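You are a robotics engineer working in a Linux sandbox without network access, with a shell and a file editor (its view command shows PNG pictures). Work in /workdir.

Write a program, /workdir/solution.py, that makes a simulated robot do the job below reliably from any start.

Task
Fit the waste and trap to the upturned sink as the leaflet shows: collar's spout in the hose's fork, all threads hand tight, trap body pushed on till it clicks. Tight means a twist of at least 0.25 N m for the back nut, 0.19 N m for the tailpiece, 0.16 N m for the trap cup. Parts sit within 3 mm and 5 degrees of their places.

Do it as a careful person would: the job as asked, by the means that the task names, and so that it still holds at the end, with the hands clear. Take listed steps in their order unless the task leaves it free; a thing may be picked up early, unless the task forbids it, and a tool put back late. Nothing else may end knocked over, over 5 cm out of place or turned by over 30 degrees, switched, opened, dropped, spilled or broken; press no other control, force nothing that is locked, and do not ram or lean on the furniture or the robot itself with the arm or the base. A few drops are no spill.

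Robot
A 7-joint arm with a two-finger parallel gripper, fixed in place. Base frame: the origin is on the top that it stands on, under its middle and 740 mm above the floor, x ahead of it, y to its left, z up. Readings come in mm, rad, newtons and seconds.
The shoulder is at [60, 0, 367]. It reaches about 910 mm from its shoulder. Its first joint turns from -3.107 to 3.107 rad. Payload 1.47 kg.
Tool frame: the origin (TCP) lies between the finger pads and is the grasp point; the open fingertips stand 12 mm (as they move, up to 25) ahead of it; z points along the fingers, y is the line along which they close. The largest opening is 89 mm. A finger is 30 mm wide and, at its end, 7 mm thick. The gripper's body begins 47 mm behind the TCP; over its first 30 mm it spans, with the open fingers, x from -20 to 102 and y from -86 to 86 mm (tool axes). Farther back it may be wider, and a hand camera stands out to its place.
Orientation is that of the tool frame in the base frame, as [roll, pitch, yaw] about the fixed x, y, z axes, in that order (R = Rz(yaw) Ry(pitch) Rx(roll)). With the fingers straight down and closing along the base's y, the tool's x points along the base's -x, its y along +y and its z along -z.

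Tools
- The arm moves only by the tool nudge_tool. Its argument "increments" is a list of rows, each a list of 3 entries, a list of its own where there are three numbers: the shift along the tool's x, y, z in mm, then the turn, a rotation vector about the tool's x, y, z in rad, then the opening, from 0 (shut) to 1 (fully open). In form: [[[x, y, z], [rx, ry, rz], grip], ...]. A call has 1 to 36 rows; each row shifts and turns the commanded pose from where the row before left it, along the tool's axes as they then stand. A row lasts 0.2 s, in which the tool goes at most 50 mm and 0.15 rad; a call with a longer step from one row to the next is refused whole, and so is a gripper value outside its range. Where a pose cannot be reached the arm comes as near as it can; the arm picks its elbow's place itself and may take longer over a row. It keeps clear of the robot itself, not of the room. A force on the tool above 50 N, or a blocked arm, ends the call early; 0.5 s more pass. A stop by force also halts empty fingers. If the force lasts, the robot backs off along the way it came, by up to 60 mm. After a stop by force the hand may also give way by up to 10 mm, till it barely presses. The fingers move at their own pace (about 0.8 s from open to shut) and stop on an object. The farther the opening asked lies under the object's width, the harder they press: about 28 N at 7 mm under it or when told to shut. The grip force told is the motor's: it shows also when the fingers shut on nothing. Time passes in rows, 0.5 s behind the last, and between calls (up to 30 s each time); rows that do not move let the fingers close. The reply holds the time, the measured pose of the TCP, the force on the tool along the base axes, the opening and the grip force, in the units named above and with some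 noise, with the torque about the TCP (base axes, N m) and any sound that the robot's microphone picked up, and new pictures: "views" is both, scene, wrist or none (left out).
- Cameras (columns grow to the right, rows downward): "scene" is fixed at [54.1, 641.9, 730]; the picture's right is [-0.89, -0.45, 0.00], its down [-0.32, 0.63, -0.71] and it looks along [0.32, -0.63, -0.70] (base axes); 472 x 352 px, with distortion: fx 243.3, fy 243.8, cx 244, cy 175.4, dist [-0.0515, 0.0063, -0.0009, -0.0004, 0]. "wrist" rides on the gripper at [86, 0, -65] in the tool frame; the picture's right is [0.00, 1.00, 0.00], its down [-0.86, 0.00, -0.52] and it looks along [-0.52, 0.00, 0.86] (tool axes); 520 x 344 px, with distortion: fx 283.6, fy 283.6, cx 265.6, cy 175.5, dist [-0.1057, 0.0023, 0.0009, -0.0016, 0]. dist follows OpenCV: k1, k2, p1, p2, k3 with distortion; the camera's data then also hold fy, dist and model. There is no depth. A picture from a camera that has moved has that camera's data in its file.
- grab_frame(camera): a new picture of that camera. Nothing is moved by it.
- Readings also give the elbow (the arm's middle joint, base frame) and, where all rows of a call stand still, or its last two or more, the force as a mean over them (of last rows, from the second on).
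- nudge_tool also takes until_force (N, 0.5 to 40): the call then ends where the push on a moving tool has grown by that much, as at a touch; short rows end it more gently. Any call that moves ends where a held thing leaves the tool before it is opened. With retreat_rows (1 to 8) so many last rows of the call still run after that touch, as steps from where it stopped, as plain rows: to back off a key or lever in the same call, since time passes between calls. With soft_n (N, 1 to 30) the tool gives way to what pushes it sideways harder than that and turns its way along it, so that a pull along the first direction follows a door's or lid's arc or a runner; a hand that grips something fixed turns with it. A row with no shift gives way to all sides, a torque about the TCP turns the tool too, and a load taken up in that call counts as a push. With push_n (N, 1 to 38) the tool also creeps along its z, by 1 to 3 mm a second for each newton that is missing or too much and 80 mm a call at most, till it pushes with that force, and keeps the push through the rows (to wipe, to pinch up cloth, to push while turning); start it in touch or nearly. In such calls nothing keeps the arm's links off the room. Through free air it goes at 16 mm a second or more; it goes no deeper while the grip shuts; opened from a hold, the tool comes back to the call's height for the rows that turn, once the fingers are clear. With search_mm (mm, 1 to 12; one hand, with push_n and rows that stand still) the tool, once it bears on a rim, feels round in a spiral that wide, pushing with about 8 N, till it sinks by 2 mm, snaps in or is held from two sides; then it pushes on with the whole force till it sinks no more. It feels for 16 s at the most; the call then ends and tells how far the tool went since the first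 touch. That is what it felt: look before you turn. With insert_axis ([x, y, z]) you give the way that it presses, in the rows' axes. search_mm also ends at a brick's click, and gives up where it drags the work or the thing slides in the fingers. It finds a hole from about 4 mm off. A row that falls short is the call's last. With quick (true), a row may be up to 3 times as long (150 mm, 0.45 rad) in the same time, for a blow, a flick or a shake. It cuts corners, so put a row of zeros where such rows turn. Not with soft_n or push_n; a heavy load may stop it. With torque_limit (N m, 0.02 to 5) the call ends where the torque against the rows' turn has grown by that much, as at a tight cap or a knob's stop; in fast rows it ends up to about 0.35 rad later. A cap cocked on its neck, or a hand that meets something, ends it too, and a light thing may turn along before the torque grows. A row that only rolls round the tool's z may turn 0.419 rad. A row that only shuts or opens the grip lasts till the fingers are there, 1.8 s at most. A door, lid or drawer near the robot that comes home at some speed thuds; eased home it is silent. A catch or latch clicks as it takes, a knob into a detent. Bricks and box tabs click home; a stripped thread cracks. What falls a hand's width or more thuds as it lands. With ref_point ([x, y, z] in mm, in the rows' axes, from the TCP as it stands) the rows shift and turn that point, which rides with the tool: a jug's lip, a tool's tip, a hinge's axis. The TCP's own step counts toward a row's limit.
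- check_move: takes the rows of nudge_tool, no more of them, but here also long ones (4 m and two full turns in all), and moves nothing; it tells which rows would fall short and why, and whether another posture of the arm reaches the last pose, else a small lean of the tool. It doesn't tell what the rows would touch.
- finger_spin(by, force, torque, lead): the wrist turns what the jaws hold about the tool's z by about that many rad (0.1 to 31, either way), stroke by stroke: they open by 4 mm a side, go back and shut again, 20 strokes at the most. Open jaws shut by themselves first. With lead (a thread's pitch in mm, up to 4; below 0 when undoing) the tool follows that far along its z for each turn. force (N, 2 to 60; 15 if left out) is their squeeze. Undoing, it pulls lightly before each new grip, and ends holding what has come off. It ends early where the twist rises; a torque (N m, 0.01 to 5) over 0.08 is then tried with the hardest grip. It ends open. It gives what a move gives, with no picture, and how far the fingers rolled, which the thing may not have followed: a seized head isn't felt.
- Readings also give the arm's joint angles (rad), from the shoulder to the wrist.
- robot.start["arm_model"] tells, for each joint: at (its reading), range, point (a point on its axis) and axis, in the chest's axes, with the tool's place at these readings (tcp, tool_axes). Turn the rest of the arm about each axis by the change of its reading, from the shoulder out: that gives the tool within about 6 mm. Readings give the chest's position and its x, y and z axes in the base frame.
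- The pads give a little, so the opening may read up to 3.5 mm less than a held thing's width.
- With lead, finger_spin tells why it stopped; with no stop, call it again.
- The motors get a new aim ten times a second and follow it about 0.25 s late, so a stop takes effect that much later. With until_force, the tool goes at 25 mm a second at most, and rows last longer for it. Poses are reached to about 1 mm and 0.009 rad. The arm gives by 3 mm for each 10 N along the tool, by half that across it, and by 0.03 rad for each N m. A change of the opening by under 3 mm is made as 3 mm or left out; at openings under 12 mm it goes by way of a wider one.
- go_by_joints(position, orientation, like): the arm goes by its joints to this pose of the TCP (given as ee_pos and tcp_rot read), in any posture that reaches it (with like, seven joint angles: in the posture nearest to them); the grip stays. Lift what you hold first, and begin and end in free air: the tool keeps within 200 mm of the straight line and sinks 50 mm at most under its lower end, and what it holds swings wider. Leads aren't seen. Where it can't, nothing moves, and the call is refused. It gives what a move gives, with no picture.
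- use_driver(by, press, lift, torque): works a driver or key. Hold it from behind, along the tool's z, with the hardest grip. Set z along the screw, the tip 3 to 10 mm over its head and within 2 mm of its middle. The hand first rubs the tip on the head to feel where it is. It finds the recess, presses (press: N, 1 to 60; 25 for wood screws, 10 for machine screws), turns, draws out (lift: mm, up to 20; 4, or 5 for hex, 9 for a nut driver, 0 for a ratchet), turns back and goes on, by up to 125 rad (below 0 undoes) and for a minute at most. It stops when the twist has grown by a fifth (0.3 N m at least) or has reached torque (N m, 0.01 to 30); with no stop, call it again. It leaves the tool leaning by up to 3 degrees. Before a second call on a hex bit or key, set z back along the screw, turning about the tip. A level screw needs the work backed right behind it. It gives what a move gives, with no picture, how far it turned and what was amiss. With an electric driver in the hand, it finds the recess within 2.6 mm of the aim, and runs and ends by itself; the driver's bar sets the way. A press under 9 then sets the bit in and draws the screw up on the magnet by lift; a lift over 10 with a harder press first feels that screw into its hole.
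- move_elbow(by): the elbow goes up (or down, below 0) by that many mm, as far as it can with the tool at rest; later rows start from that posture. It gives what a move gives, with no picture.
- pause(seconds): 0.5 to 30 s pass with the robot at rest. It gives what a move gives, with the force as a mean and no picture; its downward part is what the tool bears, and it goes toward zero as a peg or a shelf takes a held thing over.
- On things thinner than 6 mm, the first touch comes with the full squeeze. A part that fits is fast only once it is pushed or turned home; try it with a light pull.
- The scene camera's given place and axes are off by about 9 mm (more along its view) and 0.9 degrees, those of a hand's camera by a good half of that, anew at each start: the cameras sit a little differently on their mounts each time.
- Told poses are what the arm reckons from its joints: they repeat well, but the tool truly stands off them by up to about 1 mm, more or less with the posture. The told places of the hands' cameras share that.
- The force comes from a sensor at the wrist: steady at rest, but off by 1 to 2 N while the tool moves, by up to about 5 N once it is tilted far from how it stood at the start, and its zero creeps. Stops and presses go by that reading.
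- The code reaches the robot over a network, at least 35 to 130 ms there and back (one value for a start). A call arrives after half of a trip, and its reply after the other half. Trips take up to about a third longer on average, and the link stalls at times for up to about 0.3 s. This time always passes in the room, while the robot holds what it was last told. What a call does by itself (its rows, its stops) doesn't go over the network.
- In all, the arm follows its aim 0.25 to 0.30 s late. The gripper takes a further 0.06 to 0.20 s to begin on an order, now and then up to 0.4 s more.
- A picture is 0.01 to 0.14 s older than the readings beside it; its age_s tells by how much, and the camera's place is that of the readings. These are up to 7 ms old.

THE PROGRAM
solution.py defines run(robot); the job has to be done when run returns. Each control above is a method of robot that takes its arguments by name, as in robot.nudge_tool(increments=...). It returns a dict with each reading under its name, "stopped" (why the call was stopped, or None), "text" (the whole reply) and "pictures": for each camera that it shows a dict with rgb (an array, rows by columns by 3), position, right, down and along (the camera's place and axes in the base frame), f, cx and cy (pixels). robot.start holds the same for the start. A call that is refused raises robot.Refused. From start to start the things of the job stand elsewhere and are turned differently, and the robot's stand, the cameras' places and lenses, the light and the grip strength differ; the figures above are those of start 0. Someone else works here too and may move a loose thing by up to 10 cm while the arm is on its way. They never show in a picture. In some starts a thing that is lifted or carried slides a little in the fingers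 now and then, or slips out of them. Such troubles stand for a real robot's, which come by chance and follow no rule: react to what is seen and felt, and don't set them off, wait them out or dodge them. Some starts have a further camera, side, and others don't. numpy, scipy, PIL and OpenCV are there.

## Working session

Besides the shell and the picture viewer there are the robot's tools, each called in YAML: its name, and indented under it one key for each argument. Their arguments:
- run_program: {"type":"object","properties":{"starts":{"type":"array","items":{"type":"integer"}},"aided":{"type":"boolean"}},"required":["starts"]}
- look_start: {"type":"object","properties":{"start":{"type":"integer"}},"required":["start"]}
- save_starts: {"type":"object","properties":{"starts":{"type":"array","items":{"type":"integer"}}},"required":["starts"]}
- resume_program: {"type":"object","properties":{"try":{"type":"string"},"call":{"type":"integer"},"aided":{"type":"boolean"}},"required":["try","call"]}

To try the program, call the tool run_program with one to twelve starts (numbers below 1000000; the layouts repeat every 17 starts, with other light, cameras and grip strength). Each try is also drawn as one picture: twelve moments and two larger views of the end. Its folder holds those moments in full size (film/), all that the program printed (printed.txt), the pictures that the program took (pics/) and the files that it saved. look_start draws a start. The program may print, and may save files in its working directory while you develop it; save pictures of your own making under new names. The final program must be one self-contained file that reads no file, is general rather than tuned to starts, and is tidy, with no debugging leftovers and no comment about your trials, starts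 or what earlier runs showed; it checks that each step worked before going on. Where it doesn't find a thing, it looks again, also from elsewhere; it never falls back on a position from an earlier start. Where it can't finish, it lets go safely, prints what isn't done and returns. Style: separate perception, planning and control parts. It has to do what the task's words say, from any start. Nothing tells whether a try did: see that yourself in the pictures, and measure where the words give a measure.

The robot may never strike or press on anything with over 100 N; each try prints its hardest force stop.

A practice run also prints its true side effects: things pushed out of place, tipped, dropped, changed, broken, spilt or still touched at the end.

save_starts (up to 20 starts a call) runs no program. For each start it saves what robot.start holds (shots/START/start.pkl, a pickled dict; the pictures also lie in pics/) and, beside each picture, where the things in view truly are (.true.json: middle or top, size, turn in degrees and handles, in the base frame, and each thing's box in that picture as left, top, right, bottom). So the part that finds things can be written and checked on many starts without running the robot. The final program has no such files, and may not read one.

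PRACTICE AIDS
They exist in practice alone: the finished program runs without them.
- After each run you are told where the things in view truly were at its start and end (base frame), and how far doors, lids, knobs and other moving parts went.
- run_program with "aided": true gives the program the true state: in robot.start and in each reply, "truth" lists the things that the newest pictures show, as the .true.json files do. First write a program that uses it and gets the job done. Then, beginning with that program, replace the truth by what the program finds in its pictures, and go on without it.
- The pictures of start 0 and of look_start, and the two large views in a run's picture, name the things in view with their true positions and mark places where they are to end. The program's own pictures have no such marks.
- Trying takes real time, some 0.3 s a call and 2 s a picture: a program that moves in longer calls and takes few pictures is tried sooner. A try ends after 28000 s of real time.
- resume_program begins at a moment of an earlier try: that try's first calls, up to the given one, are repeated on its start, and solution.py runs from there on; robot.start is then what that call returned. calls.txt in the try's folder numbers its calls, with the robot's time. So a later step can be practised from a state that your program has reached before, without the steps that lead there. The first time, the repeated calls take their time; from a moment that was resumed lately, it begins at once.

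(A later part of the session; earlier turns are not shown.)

```bash
cd /workdir && cat src/c_parts.py src/d_camera.py
```

```text
class Part:
    """A loose part. Its frame has the origin at the foot of its main axis, and z up as it is fitted."""

    def __init__(self, name, colour, tubes, seat, round_=True):
        self.name, self.colour, self.tubes, self.seat, self.round = name, colour, tubes, seat, round_
        self.hull = np.vstack([tube.hull() for tube in tubes])
        self.centre = (self.hull.min(axis=0) + self.hull.max(axis=0)) / 2
        self.height = self.hull[:, 2].max()
        self.inside = self.shell(-3, -0.8, 80)
        rims = [(tube, radius, height, side * tube.axis, sign)
                for tube in tubes if tube.rims
                for radius, sign in ((tube.outer, 1), (tube.inner, -1)) if radius
                for height, side in ((tube.low, -1), (tube.high, 1))]
        points, tangents, outward, sharp = [], [], [], []
        for tube, radius, height, face, sign in rims:
            count = int(radius * 1.5)
            radial = circle(count) @ tube.frame[:3, :3].T
            points.append(tube.rim(radius, height, count))
            tangents.append(np.cross(tube.axis, radial))
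            outward.append(sign * radial + face)
            sharp.append(np.full(count, tube.rims == 'sharp'))
        self.rims = [np.concatenate(rows) for rows in (points, tangents, outward, sharp)]

    def shell(self, low, high, count):
        """Evenly spread points whose distance from the surface lies between low and high."""
        points = np.random.default_rng(0).uniform(self.hull.min(axis=0) - 8, self.hull.max(axis=0) + 8, (6000, 3))
        distance = distance_to([Solid(np.eye(4), self.tubes)], points)
        return spread(points[(distance > low) & (distance < high)], count)

    def solid(self, pose):
        return Solid(pose, self.tubes)

    def middle(self, pose):
        return apply(pose, self.centre)


def spread(points, count):
    """So many of the points, each as far as can be from those before it."""
    chosen, gaps = [], np.full(len(points), np.inf)
    for _ in range(count):
        chosen.append(points[gaps.argmax()])
        gaps = np.minimum(gaps, np.linalg.norm(points - chosen[-1], axis=1))
    return np.array(chosen)


OUTLET = 78.3
BEND = [Tube(0, 17.6, -9.5, 9.5, (OUTLET - 18 + 18 * np.sin(a), 0, 57 - 18 * np.cos(a)), (np.cos(a), 0, np.sin(a)), None)
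        for a in np.radians([15, 45, 75])]

SEAL = Part('waste seal', 'black', [Tube(22.5, 29, 1, 7)], seat=138)
COLLAR = Part('overflow collar', 'pale', [Tube(22.8, 28.9, 0.4, 21.6), Tube(0, 7.8, 27, 55.6, (0, 0, 11), X)], 146, False)
WASHER = Part('fibre washer', 'red', [Tube(22.7, 29, 0.4, 3.6)], seat=168)
NUT = Part('back nut', 'blue', [Tube(22.8, 28.6, 0.5, 13.5)], seat=172)
TAILPIECE = Part('tailpiece', 'pale',
                 [Tube(22, 27.7, 0.4, 15), Tube(16.8, 23, 11, 15.4, rims=None), Tube(16.8, 20, 15.4, 65.6)], seat=188)
BODY = Part('trap body', 'pale',
            [Tube(21.5, 26, 0, 21.5), Tube(14, 24, 20, 30, rims=None), Tube(23, 29, 20.6, 58), Tube(21.5, 24.8, 29, 69.8),
             Tube(0, 17.6, 25, OUTLET - 18, (0, 0, 39), X, None), *BEND, Tube(16.2, 20.5, 58.6, 83.6, (OUTLET, 0, 0))],
            234, False)
DIP_TUBE = Part('dip tube', 'dark', [Tube(10.3, 12.8, 0.3, 71.7)], seat=258)
CUP = Part('trap cup', 'pale',
           [Tube(25.5, 29.4, 0.2, 43.6), Tube(0, 28.4, 42.6, 47.5, rims='round'), Tube(0, 24.5, 42.6, 49.5, rims='round')], 292)
WASTE_PARTS, TRAP_PARTS = [SEAL, COLLAR, WASHER, NUT, TAILPIECE], [BODY, DIP_TUBE, CUP]

# How far above its seat a part stops when it is set on: on its thread or its catch, or, for the seal, where
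# the finger inside it meets the waste.
STAND_OFF = {SEAL: WASTE_TOP - SEAL.seat, NUT: 12, TAILPIECE: 9, BODY: 1.5, CUP: 9}
# The twist to which the threads are tightened (N m). The tailpiece is made tighter than the cup, which twists it.
TWISTS = {NUT: 0.45, TAILPIECE: 0.5, CUP: 0.3}
PITCH = 3.0


# ======================================================================================
# Perception
# ======================================================================================

def told_place(picture):
    axes = Rotation.from_matrix(np.c_[picture['right'], picture['down'], picture['along']]).as_matrix()
    return make_pose(axes, picture['position'])


class View:
    """One picture with its camera. The hand camera's comes with the tool's pose and the camera's mount on it."""

    def __init__(self, picture, mount=None, tool=None, opening=None):
        self.rgb = np.asarray(picture['rgb'])[..., :3].astype(np.float32)
        self.focal = np.array([picture['f'], picture.get('fy', picture['f'])], float)
        self.middle = np.array([picture['cx'], picture['cy']], float)
        self.distortion = np.array(picture.get('dist', np.zeros(5)), float)
        self.tool, self.opening = tool, opening
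        self.shares, self.lookalikes, self.evidence = {}, {}, {}
        self.smooth = cv2.GaussianBlur(self.rgb, (0, 0), 0.8)
        self.stand_at(told_place(picture) if tool is None else tool @ mount)

    def stand_at(self, pose):
        self.eye, self.axes = pose[:3, 3], pose[:3, :3]

    def project(self, points):
        local = (points - self.eye) @ self.axes
        flat = local[..., :2] / np.maximum(local[..., 2:], 1e-3)
        flat = flat * np.minimum(1, 1.7 / (np.linalg.norm(flat, axis=-1, keepdims=True) + 1e-9))
        x, y = flat[..., 0], flat[..., 1]
        k1, k2, p1, p2, k3 = self.distortion
        r2 = x * x + y * y
        scale = 1 + r2 * (k1 + r2 * (k2 + r2 * k3))
        bent = np.stack([x * scale + 2 * p1 * x * y + p2 * (r2 + 2 * x * x),
                         y * scale + p1 * (r2 + 2 * y * y) + 2 * p2 * x * y], axis=-1)
        return bent * self.focal + self.middle

    def rays(self, pixels):
        matrix = np.array([[self.focal[0], 0, self.middle[0]], [0, self.focal[1], self.middle[1]], [0, 0, 1]])
        flat = cv2.undistortPoints(np.asarray(pixels, float).reshape(-1, 1, 2), matrix, self.distortion)[:, 0]
        return unit(np.c_[flat, np.ones(len(flat))] @ self.axes.T)

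    def contains(self, pixels, margin=3):
        size = np.array(self.rgb.shape[1::-1])
        return np.all((pixels > margin) & (pixels < size - 1 - margin), axis=-1)

    def fingers(self):
        return [] if self.tool is None else [Solid(self.tool, finger_shapes(self.opening))]

    def cover(self, solids, grow=2):
        """The mask of the pixels that the solids cover."""
        mask = np.zeros(self.rgb.shape[:2], np.uint8)
        for pose, shapes in solids:
            for shape in shapes:
                points = apply(pose, shape.hull())
                between = (points[:, None] + points[None]).reshape(-1, 3) / 2
                between = between[(between - self.eye) @ self.axes[:, 2] > 20]
                if len(between):
                    cv2.fillConvexPoly(mask, cv2.convexHull(np.rint(self.project(between)).astype(np.int32)), 1)
        return cv2.dilate(mask, np.ones((2 * grow + 1, 2 * grow + 1), np.uint8)) > 0


def sample(image, pixels):
    """Interpolated image values at an array of pixels."""
    count = pixels.size // 2
    grid = np.zeros((-(-count // 1024) * 1024, 2), np.float32)
    grid[:count] = pixels.reshape(-1, 2)
    values = cv2.remap(image, grid.reshape(-1, 1024, 2), None, cv2.INTER_LINEAR, borderMode=cv2.BORDER_REPLICATE)
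    return values.reshape(len(grid), -1)[:count].reshape(pixels.shape[:-1] + image.shape[2:])


def ramp(values, zero, one):
    return np.clip((values - zero) / (one - zero), 0, 1)


def edge_normals(view, points, tangents, outward):
    """Pixels of edge points, and the edges' normals in the picture, pointing outward."""
    pixels = view.project(points)
    along = unit(view.project(points + 0.1 * tangents) - pixels)
    normals = np.c_[along[:, 1], -along[:, 0]]
    facing = np.sum((view.project(points + 0.1 * outward) - pixels) * normals, axis=1)
    return pixels, normals * np.where(facing < 0, -1, 1)[:, None]


def steps_across(image, pixels, normals, reach):
    """Offsets along the normals, and how the image changes over one pixel at each of them."""
    offsets = np.arange(-reach - 0.5, reach + 0.51, 0.25)
    profile = sample(image, pixels[:, None] + offsets[None, :, None] * normals[:, None])
    return offsets[2:-2], profile[:, 4:] - profile[:, :-4]


def peak_offsets(offsets, strength):
    """Where each row of strength peaks, to a fraction of a step, and how high."""
    top = strength.max(axis=1)
    near = np.abs(offsets - offsets[strength.argmax(axis=1)][:, None]) < 1.6
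    weight = np.maximum(strength - 0.6 * top[:, None], 0) * near + 1e-9 * near
    return weight @ offsets / weight.sum(axis=1), top


def match_sink(view):
    """Likely poses of the sink, best first: a steel top with the dark pad on it, seen from above."""
    cell = 4.0
    xs, ys = np.arange(-400, 950, cell), np.arange(-900, 900, cell)
    pixels = view.project(np.stack(np.broadcast_arrays(xs[None], ys[:, None], SINK_TOP), axis=-1))
    colour = view.smooth + 6
    light = np.log(colour.mean(axis=2))
    neutral = ramp(np.log(colour[..., 0] / colour[..., 2]), 0.45, 0.2) * ~view.cover(view.fingers())
    bright = ramp(light - np.percentile(light, 95), -1.2, -0.6)
    steel, dark = (sample((neutral * share).astype(np.float32), pixels) * view.contains(pixels, 0)
                   for share in (bright, 1 - bright))
    gx, gy = np.meshgrid(*[np.arange(-66, 67) * cell] * 2)

    def response(image, *regions):
        kernel = sum(weight * region / region.sum() for weight, region in regions)
        return cv2.filter2D(image, -1, kernel.astype(np.float32), borderType=cv2.BORDER_CONSTANT)

    found = []
    for yaw in np.radians(np.arange(0, 360, 5)):
        u, v = gx * np.cos(yaw) + gy * np.sin(yaw), np.abs(gy * np.cos(yaw) - gx * np.sin(yaw))
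        pad = (np.abs(u - PAD.centre[0]) < PAD.half[0]) & (v < PAD.half[1])
        border = (np.abs(u - PAD.centre[0]) < 52) & (v < 75) & ~pad
        top = (np.abs(u) < 150) & (v < 120) & (np.hypot(u, v) > 45) & ~pad
        around = (np.abs(u) < 205) & (v < 175) & ((np.abs(u) > 165) | (v > 135))
        score = (response(steel, (1, top), (1, border), (-1, pad), (-0.5, around))
                 + response(dark, (1, pad), (-1, border)))
        row, column = np.unravel_index(score.argmax(), score.shape)
        found.append((score[row, column], shift((xs[column], ys[row], 0)) @ turn(Z * yaw)))
    distinct = []
    for _, pose in sorted(found, key=lambda item: -item[0]):
        if all(np.linalg.norm(pose[:3, 3] - other[:3, 3]) > 100 for other in distinct):
            distinct.append(pose)
    return distinct[:3]


def sink_marks():
    """Points on the edges of the waste's dark bore and of the dark pad, with outward normals."""
    points, outward = [circle(40) * WASTE_BORE + Z * WASTE_TOP], [circle(40)]
    for normal in circle(4):
        along = np.outer(np.linspace(-0.8, 0.8, 10), np.cross(Z, normal))
        points.append(PAD.centre + PAD.half * (normal + along + Z))
        outward.append(np.tile(normal, (10, 1)))
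    return np.vstack(points), np.vstack(outward)


def calibrate(views, weights, sink, told_mount, mount):
    """Fits the sink's pose and the hand camera's mount to the sink's marks, starting from the given ones.

    The sink may lean a little about the waste's top meanwhile, which takes up the arm's own error there.
    Returns the sink's pose, the mount, and for each view the share of its marks that lie on an edge.
    """
    points, outward = sink_marks()
    free = [(~view.cover(view.fingers(), 6)).astype(np.float32) for view in views]

    def level_sink(x):
        return sink @ shift((x[0], x[1], 0)) @ turn(Z * x[2] / 100)

    def mounted(x):
        return told_mount @ shift(x[5:8]) @ turn(x[8:] / 300)

    def arrange(x):
        for view in views:
            view.stand_at(view.tool @ mounted(x))
        return level_sink(x) @ shift(Z * WASTE_TOP) @ turn((x[3] / 300, x[4] / 300, 0)) @ shift(-Z * WASTE_TOP)

    def misses(x, edges):
        placed = apply(arrange(x), points)
        return [np.sum((view.project(placed[keep]) - at) * normals, axis=1)
                for view, (keep, at, normals) in zip(views, edges)]

    def residuals(x, edges):
        return np.concatenate([weight * miss for weight, miss in zip(weights, misses(x, edges))] + [x * stiffness])

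    stiffness = np.array([0.02] * 3 + [0.2] * 2 + [0.05] * 3 + [0.2] * 3)
    known = inverse(told_mount) @ mount
    x = np.r_[np.zeros(5), known[:3, 3], 300 * rotvec_of(known)]
    for reach in (16, 10, 5, 3, 2, 2):
        pose, edges = arrange(x), []
        out = outward @ pose[:3, :3].T
        for view, clear in zip(views, free):
            pixels, normals = edge_normals(view, apply(pose, points), np.cross(Z, out), out)
            offset, _ = peak_offsets(*steps_across(view.smooth.mean(axis=2), pixels, normals, reach))
            keep = view.contains(pixels, 6) & (sample(clear, pixels) > 0.5)
            edges.append((keep, (pixels + offset[:, None] * normals)[keep], normals[keep]))
        x = x + least_squares(lambda step: residuals(x + step, edges), 0 * x, loss='cauchy', f_scale=reach / 5).x
    return level_sink(x), mounted(x), [np.sum(np.abs(miss) < 1) / max(len(miss), 50) for miss in misses(x, edges)]
```

```bash
cd /workdir && cat src/e_find.py
```

```text
def colour_shares(view, wood):
    """For each colour of part, how much each pixel looks like it, given a mask of where wood is."""
    log = np.log(view.smooth + 8)
    warm, red, light = log[..., 0] - log[..., 2], log @ np.float32([1, -2, 1]), log.mean(axis=2)
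    wood = wood & (warm > 0.3)
    if wood.sum() > 1000:
        warm, red, light = (channel - np.median(channel[wood]) for channel in (warm, red, light))
    else:
        warm, red, light = warm - 0.65, red + 0.1, light - np.median(light) + 0.3
    blue = ramp(warm, -0.7, -0.95)
    pale = ramp(warm, -0.18, -0.4) * (1 - blue) * ramp(light, -1.3, -0.9)
    red = ramp(red, 0.2, 0.45) * ramp(warm, -0.25, -0.05)
    black = ramp(light, -0.55, -0.95) * (1 - blue) * (1 - red) * ramp(warm, 0.25, 0.0)
    dark = np.maximum(black, ramp(warm, -0.1, -0.25) * ramp(light, -0.15, -0.4) * (1 - blue))
    return {'pale': pale, 'blue': blue, 'red': red, 'black': black, 'dark': dark}


def changes(view, before):
    """How much each pixel has changed since an earlier view from the same place."""
    near = np.ones((5, 5), np.uint8)
    beyond = np.maximum(view.smooth - cv2.dilate(before.smooth, near), cv2.erode(before.smooth, near) - view.smooth)
    return cv2.morphologyEx(ramp(beyond.max(axis=2), 2, 9), cv2.MORPH_CLOSE, near)


def read_colours(view, sink, before=None):
    """Gives the view, for each colour: its shares, where fixed things look like it, and the evidence for a part.

    Given an earlier view from the same place, the evidence is what has changed, be it in front of a look-alike.
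    """
    steel, stand = view.cover([Solid(sink, STEEL)]), view.cover([Solid(np.eye(4), ROBOT_STAND)], 4)
    clamps, fingers = view.cover([Solid(sink, CLAMPS)]), view.cover(view.fingers())
    pale = steel | stand | view.cover([Solid(sink, [LEAFLET])])
    table = view.cover([Solid(sink, [TABLE])])
    black = stand | view.cover([Solid(sink, [PAD, WASTE])]) | ~table
    view.lookalikes = {'pale': pale, 'red': clamps, 'blue': stand, 'black': black, 'dark': black | pale}
    fixed = steel | stand | clamps
    view.shares = colour_shares(view, table & ~(pale | clamps | fingers))
    changed = 1 if before is None else changes(view, before)
    for colour, share in view.shares.items():
        telling = np.where(view.lookalikes[colour], 0.25, 1) if before is None else 1
        evidence = share * changed * telling - (1 - share * changed) * np.where(fixed, 0.6, 1)
        view.evidence[colour] = np.pad((evidence * ~fingers)[1:-1, 1:-1], 1).astype(np.float32)


def discount(views, solid):
    """Takes what the solid covers out of the views' evidence."""
    for view in views:
        covered = view.cover([solid])
        for evidence in view.evidence.values():
            evidence[covered] = np.minimum(evidence[covered], -0.1)


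def evidence_at(views, colour, points):
    return np.array([sample(view.evidence[colour], view.project(points)) for view in views])


SIGHT_LINES = spread(unit(np.random.default_rng(0).normal(size=(4000, 3))), 300)


@lru_cache(maxsize=None)
def halos(part):
    """For each sight line, points just outside the part's silhouette."""
    rows = []
    for line in SIGHT_LINES:
        points, _, across, border = outline(part, part.centre + 300 * line)
        rows.append(spread((points + 4 * across)[border], 40))
    return np.array(rows)


@lru_cache(maxsize=None)
def relief():
    """The heights of the bench on a 2 mm grid about the waste."""
    cells = np.stack(np.meshgrid(*[np.arange(-800, 800, 2.0)] * 2, 0), axis=-1)[:, :, 0]
    heights = np.zeros(cells.shape[:2], np.float32)
    for shape in STEEL + CLAMPS + WOODWORK:
        inside = shape.distance(cells + Z * shape.centre) < 0
        heights[inside] = np.maximum(heights[inside], shape.hull()[:, 2].max())
    return heights


def heights_above(sink, points):
    """How far points lie above what is fixed on the bench."""
    return points[..., 2] - sample(relief(), (apply(inverse(sink), points)[..., :2] + 800) / 2)


def rough_scores(part, poses, views, sink):
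    """How well each pose fills, and does not overfill, the part's colour in the views, resting on the bench."""
    inside = apply(poses, part.inside)
    scores = evidence_at(views, part.colour, inside).mean(axis=(0, 2))
    for view in views:
        toward = (view.eye - apply(poses, [part.centre])) @ poses[:, :3, :3]
        halo = apply(poses, halos(part)[(toward[:, 0] @ SIGHT_LINES.T).argmax(axis=1)])
        scores -= 0.6 * evidence_at([view], part.colour, halo)[0].mean(axis=1) / len(views)
    gaps = heights_above(sink, inside)
    return scores - 0.6 - 1.5 * ramp(gaps, 0, -6).mean(axis=1) - 0.02 * np.maximum(gaps.min(axis=1) - 6, 0)


def random_rotations(part, count, rng):
    """Orientations in which the part may have come to rest: standing, leaning or lying on its flat side."""
    rolls, tilts, headings = rng.uniform(-np.pi, np.pi, count), rng.normal(0, 0.2, count), rng.uniform(-np.pi, np.pi, count)
    if part.height > 30:
        tilts += rng.choice([0, 0, np.pi / 4, np.pi / 2, np.pi / 2, np.pi / 2, np.pi], count)
        flat = (np.abs(tilts - np.pi / 2) < 0.6) & (rng.random(count) < 0.8)
        rolls[flat] = (np.sign(rolls) * np.pi / 2 + rolls / 10)[flat]
    return Rotation.from_euler('zyz', np.c_[rolls, tilts, headings]).as_matrix()


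def about_centre(part, rotations, centres):
    poses = np.tile(np.eye(4), (len(centres), 1, 1))
    poses[:, :3, :3], poses[:, :3, 3] = rotations, centres - rotations @ part.centre
    return poses


def rough_poses(part, views, region, sink, rng, count=8):
    """Distinct poses, best first, at which the part's colour is seen within the region (a cloud of points)."""
    evidence = evidence_at(views, part.colour, region)
    weights = np.maximum(evidence.mean(axis=0) + np.minimum(evidence.min(axis=0), 0) - 0.1, 0).astype(float) ** 2
    if not weights.any():
        return []
    rotations = random_rotations(part, 5000, rng)
    arms = (part.centre - rng.choice(part.inside, len(rotations)))[..., None]
    centres = rng.choice(region, len(rotations), p=weights / weights.sum()) + (rotations @ arms)[..., 0]
    gaps = heights_above(sink, apply(about_centre(part, rotations, centres), part.inside)).min(axis=1)
    centres[:, 2] -= np.clip(gaps - 2, -15, 40)
    scores = rough_scores(part, about_centre(part, rotations, centres), views, sink)
    for keep, step in zip(np.geomspace(700, 60, 14).astype(int), np.geomspace(9, 1.5, 14)):
        best = np.argsort(-scores)[:keep]
        rotations, centres, scores = rotations[best], centres[best], scores[best]
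        for shifts, turns in ((1, 0), (0.2, 1), (0.6, 0), (0.4, 0.5)):
            turned = Rotation.from_rotvec(rng.normal(0, turns * step / 35, (keep, 3))).as_matrix() @ rotations
            moved = centres + rng.normal(0, shifts * step, (keep, 3)) * (1, 1, 0.5)
            tried = rough_scores(part, about_centre(part, turned, moved), views, sink)
            better = tried > scores
            rotations[better], centres[better], scores[better] = turned[better], moved[better], tried[better]
    distinct = []
    for pose in about_centre(part, rotations, centres)[np.argsort(-scores)]:
        if len(distinct) < count and all(apart(part, pose, other) > 9 for other in distinct):
            distinct.append(pose)
    return distinct


def apart(part, first, second):
    """About how far the part's surface moves between two poses."""
    marks = np.array([(0, 0, -10), (0, 0, max(part.height, 30))] + [(60, 0, 0)] * (not part.round), float)
    return np.linalg.norm(apply(first, marks) - apply(second, marks), axis=1).max()


def outline(part, eye):
    """The part's edges as seen from an eye in its frame: points, tangents, outward directions, and
    which of them border on the background."""
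    pieces = [part.rims]
    for tube in part.tubes:
        toward = eye - tube.origin - tube.axis * ((eye - tube.origin) @ tube.axis)
        share = tube.outer / np.linalg.norm(toward)
        count = int((tube.high - tube.low) / 4)
        if share < 0.95 and count > 1:
            heights = np.linspace(tube.low, tube.high, 2 * count + 1)[1::2, None]
            for side in (-1, 1):
                radial = share * unit(toward) + side * np.sqrt(1 - share ** 2) * np.cross(tube.axis, unit(toward))
                pieces.append((tube.origin + heights * tube.axis + tube.outer * radial, np.tile(tube.axis, (count, 1)),
                               np.tile(radial, (count, 1)), np.full(count, True)))
    points, tangents, outward, sharp = (np.concatenate(rows) for rows in zip(*pieces))
    sight, lengths = unit(points - eye), np.linalg.norm(points - eye, axis=1)
    across = unit(np.cross(sight, tangents))
    across *= np.where(np.sum(across * outward, axis=1) < 0, -1, 1)[:, None]
    beside = unit(points + np.where(sharp, 0.8, 0.2)[:, None] * across - eye)
    border = ~np.any([tube.crossed(eye, beside, np.inf, 0) for tube in part.tubes], axis=0)
    seen = (sharp | border) & ~np.any([tube.crossed(eye, sight, lengths, 0.3) for tube in part.tubes], axis=0)
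    return points[seen], tangents[seen], across[seen], border[seen]


def hidden(view, points, solids):
    """Which points lie behind the solids, as the view sees them."""
    ahead = points[:, None] + unit(view.eye - points)[:, None] * np.geomspace(3, 130, 18)[:, None]
    return distance_to(solids, ahead, 1.0).min(axis=1) < 0.3


Edges = namedtuple('Edges', 'points pixels normals offsets trust support')


def match_edges(part, pose, view, blockers, width):
    """Looks for picture edges within a few widths (pixels, or more from very near) of the part's outline.

    Where the view's colours have been read, the outline should also have the part's colour on its inner side,
    and another colour on its outer side unless a look-alike stands behind it.
    """
    points, tangents, across, border = outline(part, apply(inverse(pose), view.eye))
    rotation, placed = pose[:3, :3], apply(pose, points)
    pixels, normals = edge_normals(view, placed, tangents @ rotation.T, across @ rotation.T)
    keep = view.contains(pixels)
    if keep.any():
        keep &= ~hidden(view, placed, blockers + view.fingers())
    points, pixels, normals, border = points[keep], pixels[keep], normals[keep], border[keep]
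    if len(points) < 8:
        return None
    width *= max(1, 0.6 * view.focal[0] / np.linalg.norm(part.middle(pose) - view.eye))
    reach, along = np.ceil(2.5 * width), normals[:, ::-1] * (1.2, -1.2)
    offsets = steps_across(view.smooth, pixels[:1], normals[:1], reach)[0]
    change = np.linalg.norm(sum(steps_across(view.smooth, pixels + k * along, normals, reach)[1]
                                for k in (-1, 0, 1)) / 3, axis=2)
    peaks = (change >= ndimage.maximum_filter1d(change, 5, axis=1)) & (np.abs(offsets) < reach)
    colour, due = 0.6, 0.2
    if view.shares:
        within, beyond = (sample(view.shares[part.colour], pixels[:, None] + (offsets + k)[:, None] * normals[:, None])
                          for k in (-2, 2))
        behind = np.rint(pixels + 3 * normals).astype(int)
        distinct = border & ~view.lookalikes[part.colour][behind[:, 1], behind[:, 0]]
        colour = np.where(border[:, None], 0.3 + 0.3 * within, colour)
        colour = np.where(distinct[:, None], np.maximum(0.15 + 0.85 * within - 0.5 * beyond, 0), colour)
        due = np.where(distinct, 0.4, due)
    weight = peaks * colour * ramp(change, 1.5, 9) * np.exp(-0.5 * (offsets / width) ** 2)
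    total = weight.sum(axis=1)
    return Edges(points, pixels, normals, weight @ offsets / (total + 1e-9), total / (total + 0.15),
                 weight.max(axis=1) - due)


Slack = namedtuple('Slack', 'axes shift turn')
LOOSE = Slack(np.eye(3), (15, 15, 15), (0.5, 0.5, 0.5))


def refine(part, pose, views, blockers, widths, slack=LOOSE, prior=None):
    """Draws the part's outline onto the pictures' edges, searching within each width in turn.

    slack tells how far the part's middle may lie and be turned from the prior pose, along and about which axes.
    """
    prior, spans = pose if prior is None else prior, np.r_[slack.shift, slack.turn]
    for width in widths:
        middle = part.middle(pose)
        gone = np.r_[(middle - part.middle(prior)) @ slack.axes, rotvec_of(pose @ inverse(prior)) @ slack.axes]
        rows, targets = [np.diag(1 / spans)], [-gone / spans]
        for view in views:
            edges = match_edges(part, pose, view, blockers, width)
            if edges:
                placed = apply(pose, edges.points)
                slopes = np.stack([np.sum((view.project(placed + 0.1 * axis) - edges.pixels) * edges.normals, axis=1)
                                   for axis in np.eye(3)], axis=1) / 0.1
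                weight = np.sqrt(edges.trust) / (2 * width)
                rows.append(np.c_[slopes @ slack.axes, np.cross(placed - middle, slopes) @ slack.axes] * weight[:, None])
                targets.append(edges.offsets * weight)
        step = 1.3 * np.linalg.lstsq(np.vstack(rows), np.concatenate(targets), rcond=None)[0]
        pose = shift(middle + slack.axes @ step[:3]) @ turn(slack.axes @ step[3:]) @ shift(-middle) @ pose
    return pose


def edge_score(part, pose, views, blockers, width=1.0):
    """How well the outline lies on edges: about 0.3 when it does, and near or below 0 when not."""
    found = [match_edges(part, pose, view, blockers, width) for view in views]
    support = np.concatenate([edges.support for edges in found if edges] + [np.zeros(30)])
    return support.mean()


WIDE, NARROW = (4, 3, 2.5, 2, 1.5), (1.5, 1.2, 1, 1, 0.8, 0.8, 0.7, 0.7)
Sighting = namedtuple('Sighting', 'pose score')


def best_fit(part, guesses, views, blockers, slack=LOOSE):
    """The guess that fits the pictures best once it is refined."""
    rough = [(refine(part, guess, views, blockers, WIDE, slack), guess) for guess in guesses]
    rough.sort(key=lambda pair: -edge_score(part, pair[0], views, blockers, 1.5))
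    fine = [refine(part, pose, views, blockers, NARROW, slack, guess) for pose, guess in rough[:3]]
    return max((Sighting(pose, edge_score(part, pose, views, blockers)) for pose in fine),
               key=lambda sighting: sighting.score, default=Sighting(None, -1))


def grid_points(low, high, step=5.0):
    return np.stack(np.meshgrid(*(np.arange(a, b, step) for a, b in zip(low, high))), axis=-1).reshape(-1, 3)
```

```bash
cd /workdir && cat src/f_kinematics.py src/g_grasps.py
```

```text
# ======================================================================================
# Planning
# ======================================================================================

JOINT_POINTS = np.array([[60, 0, 367], [60, 0, 367], [60, 0, 660], [112.5, 0, 660],
                         [35, 0, 1002.6], [35, 0, 1002.6], [-41, 0, 1099.6]])
JOINT_AXES = np.array([Z, Y, Z, Y, Z, Y, Z])
JOINT_RANGE = np.array([[-2.9, 2.9], [-1.3, 1.9], [-2.9, 2.9], [0.2, 3.02], [-2.9, 2.9], [-1.3, 2.6], [-2.95, 2.95]])
SWIVELS = (0.0, -0.7, 0.7, -1.3, 1.3)
TOOL_AT_ZERO = make_pose(np.diag([-1, -1, 1]), (-41, 0, 1249.4))
LINK_BALLS = {2: [(60, 0, 560, 60), (85, 0, 640, 75)], 3: [(40, 0, 700, 65), (35, 0, 790, 50), (35, 0, 870, 48)],
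              4: [(35, 0, 940, 58), (35, 0, 1002, 65)], 5: [(-41, 0, 1002, 48), (-41, 0, 1050, 44)]}


def link_poses(joints):
    """For rows of joint angles, how each of the seven links has moved from the zero posture."""
    links, pose = [], np.eye(4)
    for point, axis, angles in zip(JOINT_POINTS, JOINT_AXES, joints.T):
        step = np.tile(np.eye(4), (len(joints), 1, 1))
        a, b = (0, 1) if axis[2] else (2, 0)
        step[:, a, a] = step[:, b, b] = np.cos(angles)
        step[:, b, a], step[:, a, b] = np.sin(angles), -np.sin(angles)
        step[:, :3, 3] = point - step[:, :3, :3] @ point
        pose = pose @ step
        links.append(pose)
    return links


def tool_poses(joints):
    return link_poses(joints)[-1] @ TOOL_AT_ZERO


def solve_joints(targets, start=None, swivel=0.0):
    """Joint angles for a stack of tool poses, and which of them are reached.

    They lie near the given start, or else have the elbow up and the third joint near the swivel.
    """
    if start is None:
        wrist = targets[:, :3, 3] - 250 * targets[:, :3, 2] - JOINT_POINTS[0]
        joints = np.tile([0, 0.2, 0, 1.4, 0, 1.2, 0], (len(targets), 1))
        joints[:, 0], joints[:, 2] = np.arctan2(wrist[:, 1], wrist[:, 0]) - 0.7 * swivel, swivel
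        twist = inverse(tool_poses(joints)) @ targets
        joints[:, 6] = np.arctan2(twist[:, 1, 0] - twist[:, 0, 1], twist[:, 0, 0] + twist[:, 1, 1])
    else:
        joints = np.broadcast_to(start, (len(targets), 7)).copy()
    for step in range(24):
        links = link_poses(joints)
        tool = links[-1] @ TOOL_AT_ZERO
        error = np.c_[(targets - tool)[:, :3, 3] / 300, rotvec_of(targets @ inverse(tool))]
        axes = np.stack([link[:, :3, :3] @ axis for link, axis in zip(links, JOINT_AXES)], axis=1)
        points = np.stack([apply(link, [point])[:, 0] for link, point in zip(links, JOINT_POINTS)], axis=1)
        transposed = np.concatenate([np.cross(axes, tool[:, None, :3, 3] - points) / 300, axes], axis=2)
        jacobian = np.swapaxes(transposed, 1, 2)
        relax = np.zeros((len(joints), 7, 1))
        if start is None and step < 14:
            relax[:, 2, 0] = 0.6 * (swivel - joints[:, 2])
        change = relax + transposed @ np.linalg.solve(jacobian @ transposed + 1e-3 * np.eye(6),
                                                      error[..., None] - jacobian @ relax)
        joints += change[..., 0] * np.minimum(1, 0.4 / (np.abs(change).max(axis=1) + 1e-9))
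        joints[:, :6] = np.clip(joints[:, :6], *JOINT_RANGE[:6].T)
    if start is None:
        joints[:, 6] = (joints[:, 6] + np.pi) % (2 * np.pi) - np.pi
    return joints, (np.linalg.norm(error, axis=1) < 2e-3) & (np.abs(joints[:, 6]) < JOINT_RANGE[6, 1])


def solve_route(stops):
    """Postures for routes of tool poses (stops by routes), each route with several swivels of the elbow.

    Returns the postures (stops by solutions) that reach all stops, and each solution's route.
    """
    postures, routes = [], np.repeat(np.arange(len(stops[0])), len(SWIVELS))
    for stop in stops:
        if len(routes):
            joints, reached = solve_joints(stop[routes], postures[0] if postures else None, np.resize(SWIVELS, len(routes)))
            postures, routes = [posture[reached] for posture in postures + [joints]], routes[reached]
    return np.array(postures), routes


def ball_clearance(poses, balls, solids):
    """For a stack of poses, the least gap between the balls that ride with them and the solids."""
    return (distance_to(solids, apply(poses, balls[:, :3]), 120.0) - balls[:, 3]).min(axis=1)


def arm_clearance(joints, solids):
    links = link_poses(joints)
    return np.min([ball_clearance(links[link], np.array(balls, float), solids)
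                   for link, balls in LINK_BALLS.items()], axis=0)


def clearance(joints, balls, solids):
    return np.minimum(arm_clearance(joints, solids), ball_clearance(tool_poses(joints), balls, solids))


def effort(joints):
    """A cost for postures that are stretched, folded or twisted."""
    outside = np.maximum(np.abs(joints - [0, 0.3, 0, 1.65, 0, 1.0, 0]) - [2.2, 1.0, 0.1, 1.05, 0.8, 0.9, 2.6], 0)
    return outside @ [1, 1, 0.3, 2, 0.5, 1, 1]


def strain(postures, solids):
    """A cost for postures (stops by solutions), infinite where the arm comes too near to the solids."""
    gaps = np.min([arm_clearance(joints, solids) for joints in postures], axis=0)
    return np.where(gaps > 8, effort(postures).mean(axis=0) + ramp(gaps, 40, 8), np.inf)


def tool_down(yaw, lean=(0, 0, 0)):
    """A tool pointing down with its x at the given heading, then leant by a rotation vector in its axes."""
    return turn(Z * yaw) @ turn(X * np.pi) @ turn(lean)


def straight_line(start, goal, count):
    """Postures from start to goal, like those of a joint move but with the tool on a straight line where it can be."""
    swung = np.linspace(start, goal, count)
    poses = tool_poses(swung)
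    poses[:, :3, 3] = np.linspace(poses[0, :3, 3], poses[-1, :3, 3], count)
    joints, reached = solve_joints(poses, swung)
    return joints if reached.all() and np.abs(joints - swung).max() < 0.6 else swung


def plan_path(start, goal, balls, solids, carrying):
    """Lines of postures that lead from start to goal clear of the solids; None if there are none.

    A carried part goes low, and straight where it can, so that it stays on the bench if it slips out.
    """
    ends = np.array([start, goal])
    wanted = min(20 if carrying else 30, clearance(ends, balls, solids).min() - 4)
    options = [[], []]
    for vias, end, pose in zip(options, ends, tool_poses(ends)):
        inward = unit((JOINT_POINTS[0] - pose[:3, 3]) * (1, 1, 0))
        lifts = [shift(Z * up + inward * back) @ pose for up in (45, 90, 150, 250, 350) for back in (0, 0.5 * up)]
        joints, reached = solve_joints(np.array(lifts), end)
        vias += [[]] + [[posture] for posture in joints[reached]]
    paths = []
    for first, last in product(*options):
        stops = np.array([start, *first, *last, goal])
        cost = np.abs(np.diff(stops, axis=0)[:, :6]).max(axis=1).sum() + 0.2 * len(stops)
        if carrying:
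            cost += tool_poses(stops)[:, 2, 3].max() / 100
            paths.append((cost - 1, straight_line, stops))
        paths.append((cost, np.linspace, stops))
    best, best_gap = None, min(wanted, 5)
    for _, line, stops in sorted(paths, key=lambda path: path[0]):
        lines = [line(a, b, 20) for a, b in zip(stops, stops[1:])]
        gap = clearance(np.vstack(lines), balls, solids).min()
        if gap >= wanted:
            return lines
        if gap > best_gap:
            best, best_gap = lines, gap
    return best


def plan_views(targets, distance, joints, solids, apart=0.6):
    """Postures that show the hand camera each target from the distance, from different sides."""
    leans = [(0, 0, 0), (0, 0.3, 0), (0, -0.25, 0), (0.3, 0.15, 0), (-0.3, 0.15, 0), (0, 0.54, 0)]
    turned = np.array([tool_down(yaw, lean) for yaw in np.radians(np.arange(0, 360, 15)) for lean in leans])
    sight = turned[:, :3, :3] @ unit(CAMERA[:3, 2] - 0.1 * CAMERA[:3, 1])
    chosen, sights = [], []
    for target in targets:
        poses = turned.copy()
        poses[:, :3, 3] = target - distance * sight - turned[:, :3, :3] @ CAMERA[:3, 3]
        options, reached = solve_joints(poses)
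        gap = clearance(options, hand_balls(FULLY_OPEN), solids)
        line = target - sight[:, None] * np.linspace(70, distance, 10)[:, None]
        cost = (effort(options) + 0.25 * np.abs(options - joints).max(axis=1) + 3 * (1 + sight[:, 2])
                + 3 * ramp(distance_to(solids, line).min(axis=1), 35, 0) + ramp(gap, 45, 20))
        for earlier in sights:
            cost += 4 * ramp(angle_between(sight, earlier), apart, 0)
        cost[~reached | (gap < 20)] = np.inf
        best = cost.argmin()
        if np.isfinite(cost[best]):
            joints = options[best]
            chosen.append(joints)
            sights.append(sight[best])
    return chosen


Hold = namedtuple('Hold', 'point width bites leans cost sides', defaults=[0, (0,)])
LEANS = (0, 15, 30, 45, 60, 75, 90, 105, 120)

# Where each part may be held: a point on an axis, the width there, how far the fingertips may reach
# past that point, how far the tool may lean off the axis (degrees), how unsteady the hold is, and how far
# beside the axis the tool stands. The seal is too soft for a grip across it, so it is pinched by its wall.
HOLDS = {
    SEAL: [Hold((0, 0, 4), 11.5, (2.5, 1), LEANS[:1], 0, (-22.9, 22.9))],
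    COLLAR: [Hold((0, 0, 11), 57, (7, 2), LEANS[:3])],
    WASHER: [Hold((0, 0, 2), 57, (3.5, 2, 1), LEANS[:2])],
    NUT: [Hold((0, 0, 7), 56.5, (4, 1), LEANS[:3])],
    TAILPIECE: [Hold((0, 0, 48), 39, (12, 6), LEANS[:8])],
    BODY: [Hold((0, 0, 50), 57, (14,), LEANS[:1]), Hold((0, 0, 75), 48.5, (10, 5), LEANS[3:]),
           Hold((OUTLET, 0, 75), 40, (10, 5), LEANS, 0.7), Hold((0, 0, 3), 51, (10, 5), LEANS[5:], 3)],
    DIP_TUBE: [Hold((0, 0, 62), 25, (9, 4), LEANS[:8])],
    CUP: [Hold((0, 0, 32), 57.5, (13, 6), LEANS[:8])],
}
REVERSIBLE = (SEAL, WASHER, NUT, DIP_TUBE)
FASTENED = (NUT, TAILPIECE, BODY, CUP)
HOVER, LIFT, ENTRY_GAP = 75.0, 90.0, 22.0

# pose: the tool in the part's frame; final: whether the part can be fitted in this grasp
Grasp = namedtuple('Grasp', 'pose width final cost')
# pose: where the part goes; rise: how far above it the part is brought first; spot: the resting spot, if it is one
Place = namedtuple('Place', 'pose rise spot')


def opening_for(width):
    """The opening with which the fingers go around, and let go of, a thing of that width."""
    return max(width + 11, 27)


def hold_pose(hold, heading, lean=0.0, side=0.0, bite=None):
    ahead = (hold.bites[0] if bite is None else bite) - fingertip(hold.width)
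    return shift(hold.point) @ tool_down(heading) @ shift(Y * side) @ turn(Y * lean) @ shift(Z * ahead)


@lru_cache(maxsize=None)
def grasps_on(part):
    """All grasps of the part in which the hand touches it with the pads alone."""
    grasps = []
    for hold in HOLDS[part]:
        leans = np.radians(sorted({sign * lean for lean in hold.leans for sign in (-1, 1)}))
        options = []
        for heading, lean, side, bite in product(np.radians(np.arange(0, 360, 15)), leans, hold.sides, hold.bites):
            final = (lean == 0 and hold is HOLDS[part][0]) or part not in FASTENED
            cost = hold.cost + 0.7 * hold.bites.index(bite) + min(0.5 * abs(lean), 0.6) + 0.3 * (lean != 0) + 4 * (not final)
            options.append(Grasp(hold_pose(hold, heading, lean, side, bite), hold.width, final, cost))
        poses, balls = np.array([grasp.pose for grasp in options]), hand_balls(opening_for(hold.width))
        gaps = np.min([ball_clearance(poses @ shift(-Z * back), balls, [part.solid(np.eye(4))])
                       for back in (0, 15, 30)], axis=0)
        grasps += [grasp for grasp, gap in zip(options, gaps) if gap > 2.5]
    return grasps


def carried_balls(part, grasp):
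    """Balls that cover the hand and the part in it."""
    return np.vstack([hand_balls(grasp.width), np.c_[apply(inverse(grasp.pose), part.inside[:40]), np.full(40, 4)]])


def headings(pose, count):
    return [shift(pose[:3, 3]) @ turn(Z * angle) @ make_pose(pose[:3, :3])
            for angle in np.linspace(0, 2 * np.pi, count, endpoint=False)]


class Bench:
    """What is known of the bench: where the sink, the loose parts and the fitted parts are."""

    def __init__(self, sink):
        self.sink, self.loose, self.fitted = sink, {}, {}
        self.posture, self.spots = None, list(RESTING_SPOTS)

    def fixtures(self):
        return [Solid(self.sink, STEEL + CLAMPS + WOODWORK + WALLS + [LEAFLET]), Solid(np.eye(4), ROBOT_STAND)]

    def parts(self, without=None):
        return [part.solid(pose) for part, pose in {**self.loose, **self.fitted}.items() if part is not without]

    def solids(self, without=None):
        return self.fixtures() + self.parts(without)

    def blockers(self, part):
        """What may hide the part from the camera."""
        return [Solid(self.sink, SIGHT_BLOCKERS), Solid(np.eye(4), ROBOT_STAND)] + self.parts(part)

    def entry(self, part):
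        """The middle of the rim that the part has to go over or into."""
        host = {BODY: TAILPIECE, DIP_TUBE: BODY, CUP: BODY}.get(part)
        return apply(self.fitted[host], Z * host.height) if host else apply(self.sink, Z * WASTE_TOP)

    def seat(self, part):
        return make_pose(self.sink[:3, :3], (*self.entry(part)[:2], part.seat))

    def on_stack(self, part, pose):
        """Whether the part stands about upright over the waste."""
        return np.linalg.norm(pose[:2, 3] - self.entry(part)[:2]) < 15 and abs(pose[2, 2]) > 0.9

    def lift(self, part, pose):
        """How far the part stands above its seat."""
        return part.middle(pose)[2] - part.centre[2] - part.seat

    def is_seated(self, part, pose):
        seat = self.seat(part)
        turned = np.arccos(min(abs(pose[2, 2]), 1)) if part.round else np.linalg.norm(rotvec_of(inverse(seat) @ pose))
        return np.linalg.norm(part.middle(pose) - part.middle(seat)) < 3 and turned < np.radians(4.5)

    def is_threaded_on(self, part, pose, margin):
        """Whether the part stands on its thread, no higher than the margin above the thread's start."""
        return part in TWISTS and self.on_stack(part, pose) and self.lift(part, pose) < STAND_OFF[part] + margin

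    def places(self, part, final):
        """Where the part may go: onto the stack, or else to a free spot where the hand can take it anew.

        The nut and the trap body can also wait on the stack, turned any way.
        """
        places = []
        if final or part in (NUT, BODY):
            pose = shift(Z * STAND_OFF.get(part, 0)) @ self.seat(part)
            rise = self.entry(part)[2] + ENTRY_GAP - pose[2, 3]
            places += [Place(option, rise, None) for option in headings(pose, 1 if final and not part.round else 24)]
        for spot in [] if final else self.spots:
            pose = shift(apply(self.sink, spot))
            if distance_to(self.parts(part), pose[:3, 3] + 20 * Z, 90.0) > 75:
                attitudes = [np.eye(4)]
                if part is BODY:
                    attitudes = [shift(29 * Z) @ turn(X * side * np.pi / 2) @ shift(-part.centre) for side in (-1, 1)]
                places += [Place(option @ attitude, 40, spot) for attitude in attitudes for option in headings(pose, 12)]
        return places


def plan_station(bench):
    """A posture above the waste from which the tool, pointing down, reaches the whole height of the stack."""
    stops = [(bench.sink @ shift(Z * height) @ tool_down(np.pi / 2))[None] for height in (300, 165, 430)]
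    postures, _ = solve_route([np.vstack([stop, stop @ turn(Z * np.pi)]) for stop in stops])
    return postures[0, strain(postures, bench.fixtures()).argmin()] if postures.size else None


def plan_orbit(bench, point, rolls):
    """Postures like the station's with the tool pointing down at the point, and its last joint at each roll."""
    tool = tool_poses(bench.posture[None])
    tool[0, :3, 3] = point
    joints = solve_joints(tool, bench.posture)[0][0]
    return [np.r_[joints[:6], roll] for roll in rolls]


Placing = namedtuple('Placing', 'place joints cost')


def plan_placing(bench, part, grasp):
    """The best place for a part held in that grasp, with the posture above it; None if there is none."""
    places = [place for place in bench.places(part, grasp.final) if (place.pose @ grasp.pose)[2, 2] < 0.3]
    if not places:
        return None
    tools = np.array([place.pose @ grasp.pose for place in places])
    above = np.array([shift(Z * place.rise) for place in places]) @ tools
    lowest = np.array([shift(Z * (8 if place.spot else 3)) for place in places]) @ tools
    solids, balls = bench.solids(part), hand_balls(opening_for(grasp.width))
    way = [lowest, lowest @ shift(-30 * Z), tools @ shift(-HOVER * Z), (tools + above) / 2]
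    gaps = np.min([ball_clearance(step, balls, solids) for step in way], axis=0)
    free = np.flatnonzero(gaps > 1)
    postures, routes = solve_route([above[free], tools[free], tools[free] @ shift(-HOVER * Z)])
    if not len(routes):
        return None
    chosen, joints = free[routes], postures[0]
    detours = np.array([0 if not place.spot else 4 if part is BODY else 1 + (place.spot[2] < SINK_TOP) for place in places])
    costs = strain(postures, solids) + (detours + ramp(gaps, 12, 0) + 0.5 * (1 + tools[:, 2, 2]))[chosen]
    costs += 0.2 * np.abs(joints[:, 6] + 2.4) if grasp.final and part in TWISTS else 0.03 * np.abs(joints[:, 6])
    costs += grasp.final * ramp(np.abs(joints[:, 2] - bench.posture[2]), 0.3, 0.6)
    best = costs.argmin()
    return Placing(places[chosen[best]], joints[best], costs[best]) if np.isfinite(costs[best]) else None


Picking = namedtuple('Picking', 'pose grasp joints cost')


def plan_picking(bench, part, pose, tried):
    """The best grasp of a loose part, with the posture from which to go down to it; None if there is none.

    Tool poses like those already tried in vain come last.
    """
    flip = shift(part.centre) @ turn(X * np.pi) @ shift(-part.centre)
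    options = [(option, grasp) for option in [pose] + [pose @ flip] * (part in REVERSIBLE)
               for grasp in grasps_on(part) if (option @ grasp.pose)[2, 2] < -0.15]
    if not options:
        return None
    tools = np.array([option @ grasp.pose for option, grasp in options])
    widths = np.array([grasp.width for _, grasp in options])
    solids, gaps = bench.solids(part), np.zeros(len(options))
    for width in set(widths):
        some, balls = tools[widths == width], hand_balls(opening_for(width))
        way = [some @ shift(-Z * back) for back in (0, 12, 35, HOVER)] + [shift(Z * up) @ some for up in (20, 55)]
        gaps[widths == width] = np.min([ball_clearance(step, balls, solids) for step in way], axis=0)
    costs = np.array([grasp.cost for _, grasp in options]) + 1.5 * ramp(gaps, 7, 0) + 0.7 * (1 + tools[:, 2, 2])
    for tool in tried:
        costs += 2 * ramp(np.linalg.norm(rotvec_of(inverse(tool) @ tools), axis=1), 0.8, 0)
    wrists = apply(tools, [-250 * Z])[:, 0] - JOINT_POINTS[0]
    free = np.flatnonzero((gaps > 0.2) & (np.linalg.norm(wrists, axis=1) < 730))
    free = free[np.argsort(costs[free])[:250]]
    postures, routes = solve_route([tools[free] @ shift(-Z * HOVER), tools[free], shift(Z * LIFT) @ tools[free]])
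    if not len(routes):
        return None
    costs = costs[free[routes]] + strain(postures, solids)
    best, placings = Picking(None, None, None, np.inf), {}
    for solution in np.argsort(costs):
        if costs[solution] >= best.cost or len(placings) > 20:
            break
        option, grasp = options[free[routes[solution]]]
        key = tuple(np.round(grasp.pose[2] if part.round else grasp.pose.ravel(), 2))
        if key not in placings:
            placings[key] = plan_placing(bench, part, grasp)
        if placings[key] and costs[solution] + placings[key].cost < best.cost:
            best = Picking(option, grasp, postures[0, solution], costs[solution] + placings[key].cost)
    return best if best.grasp else None
```

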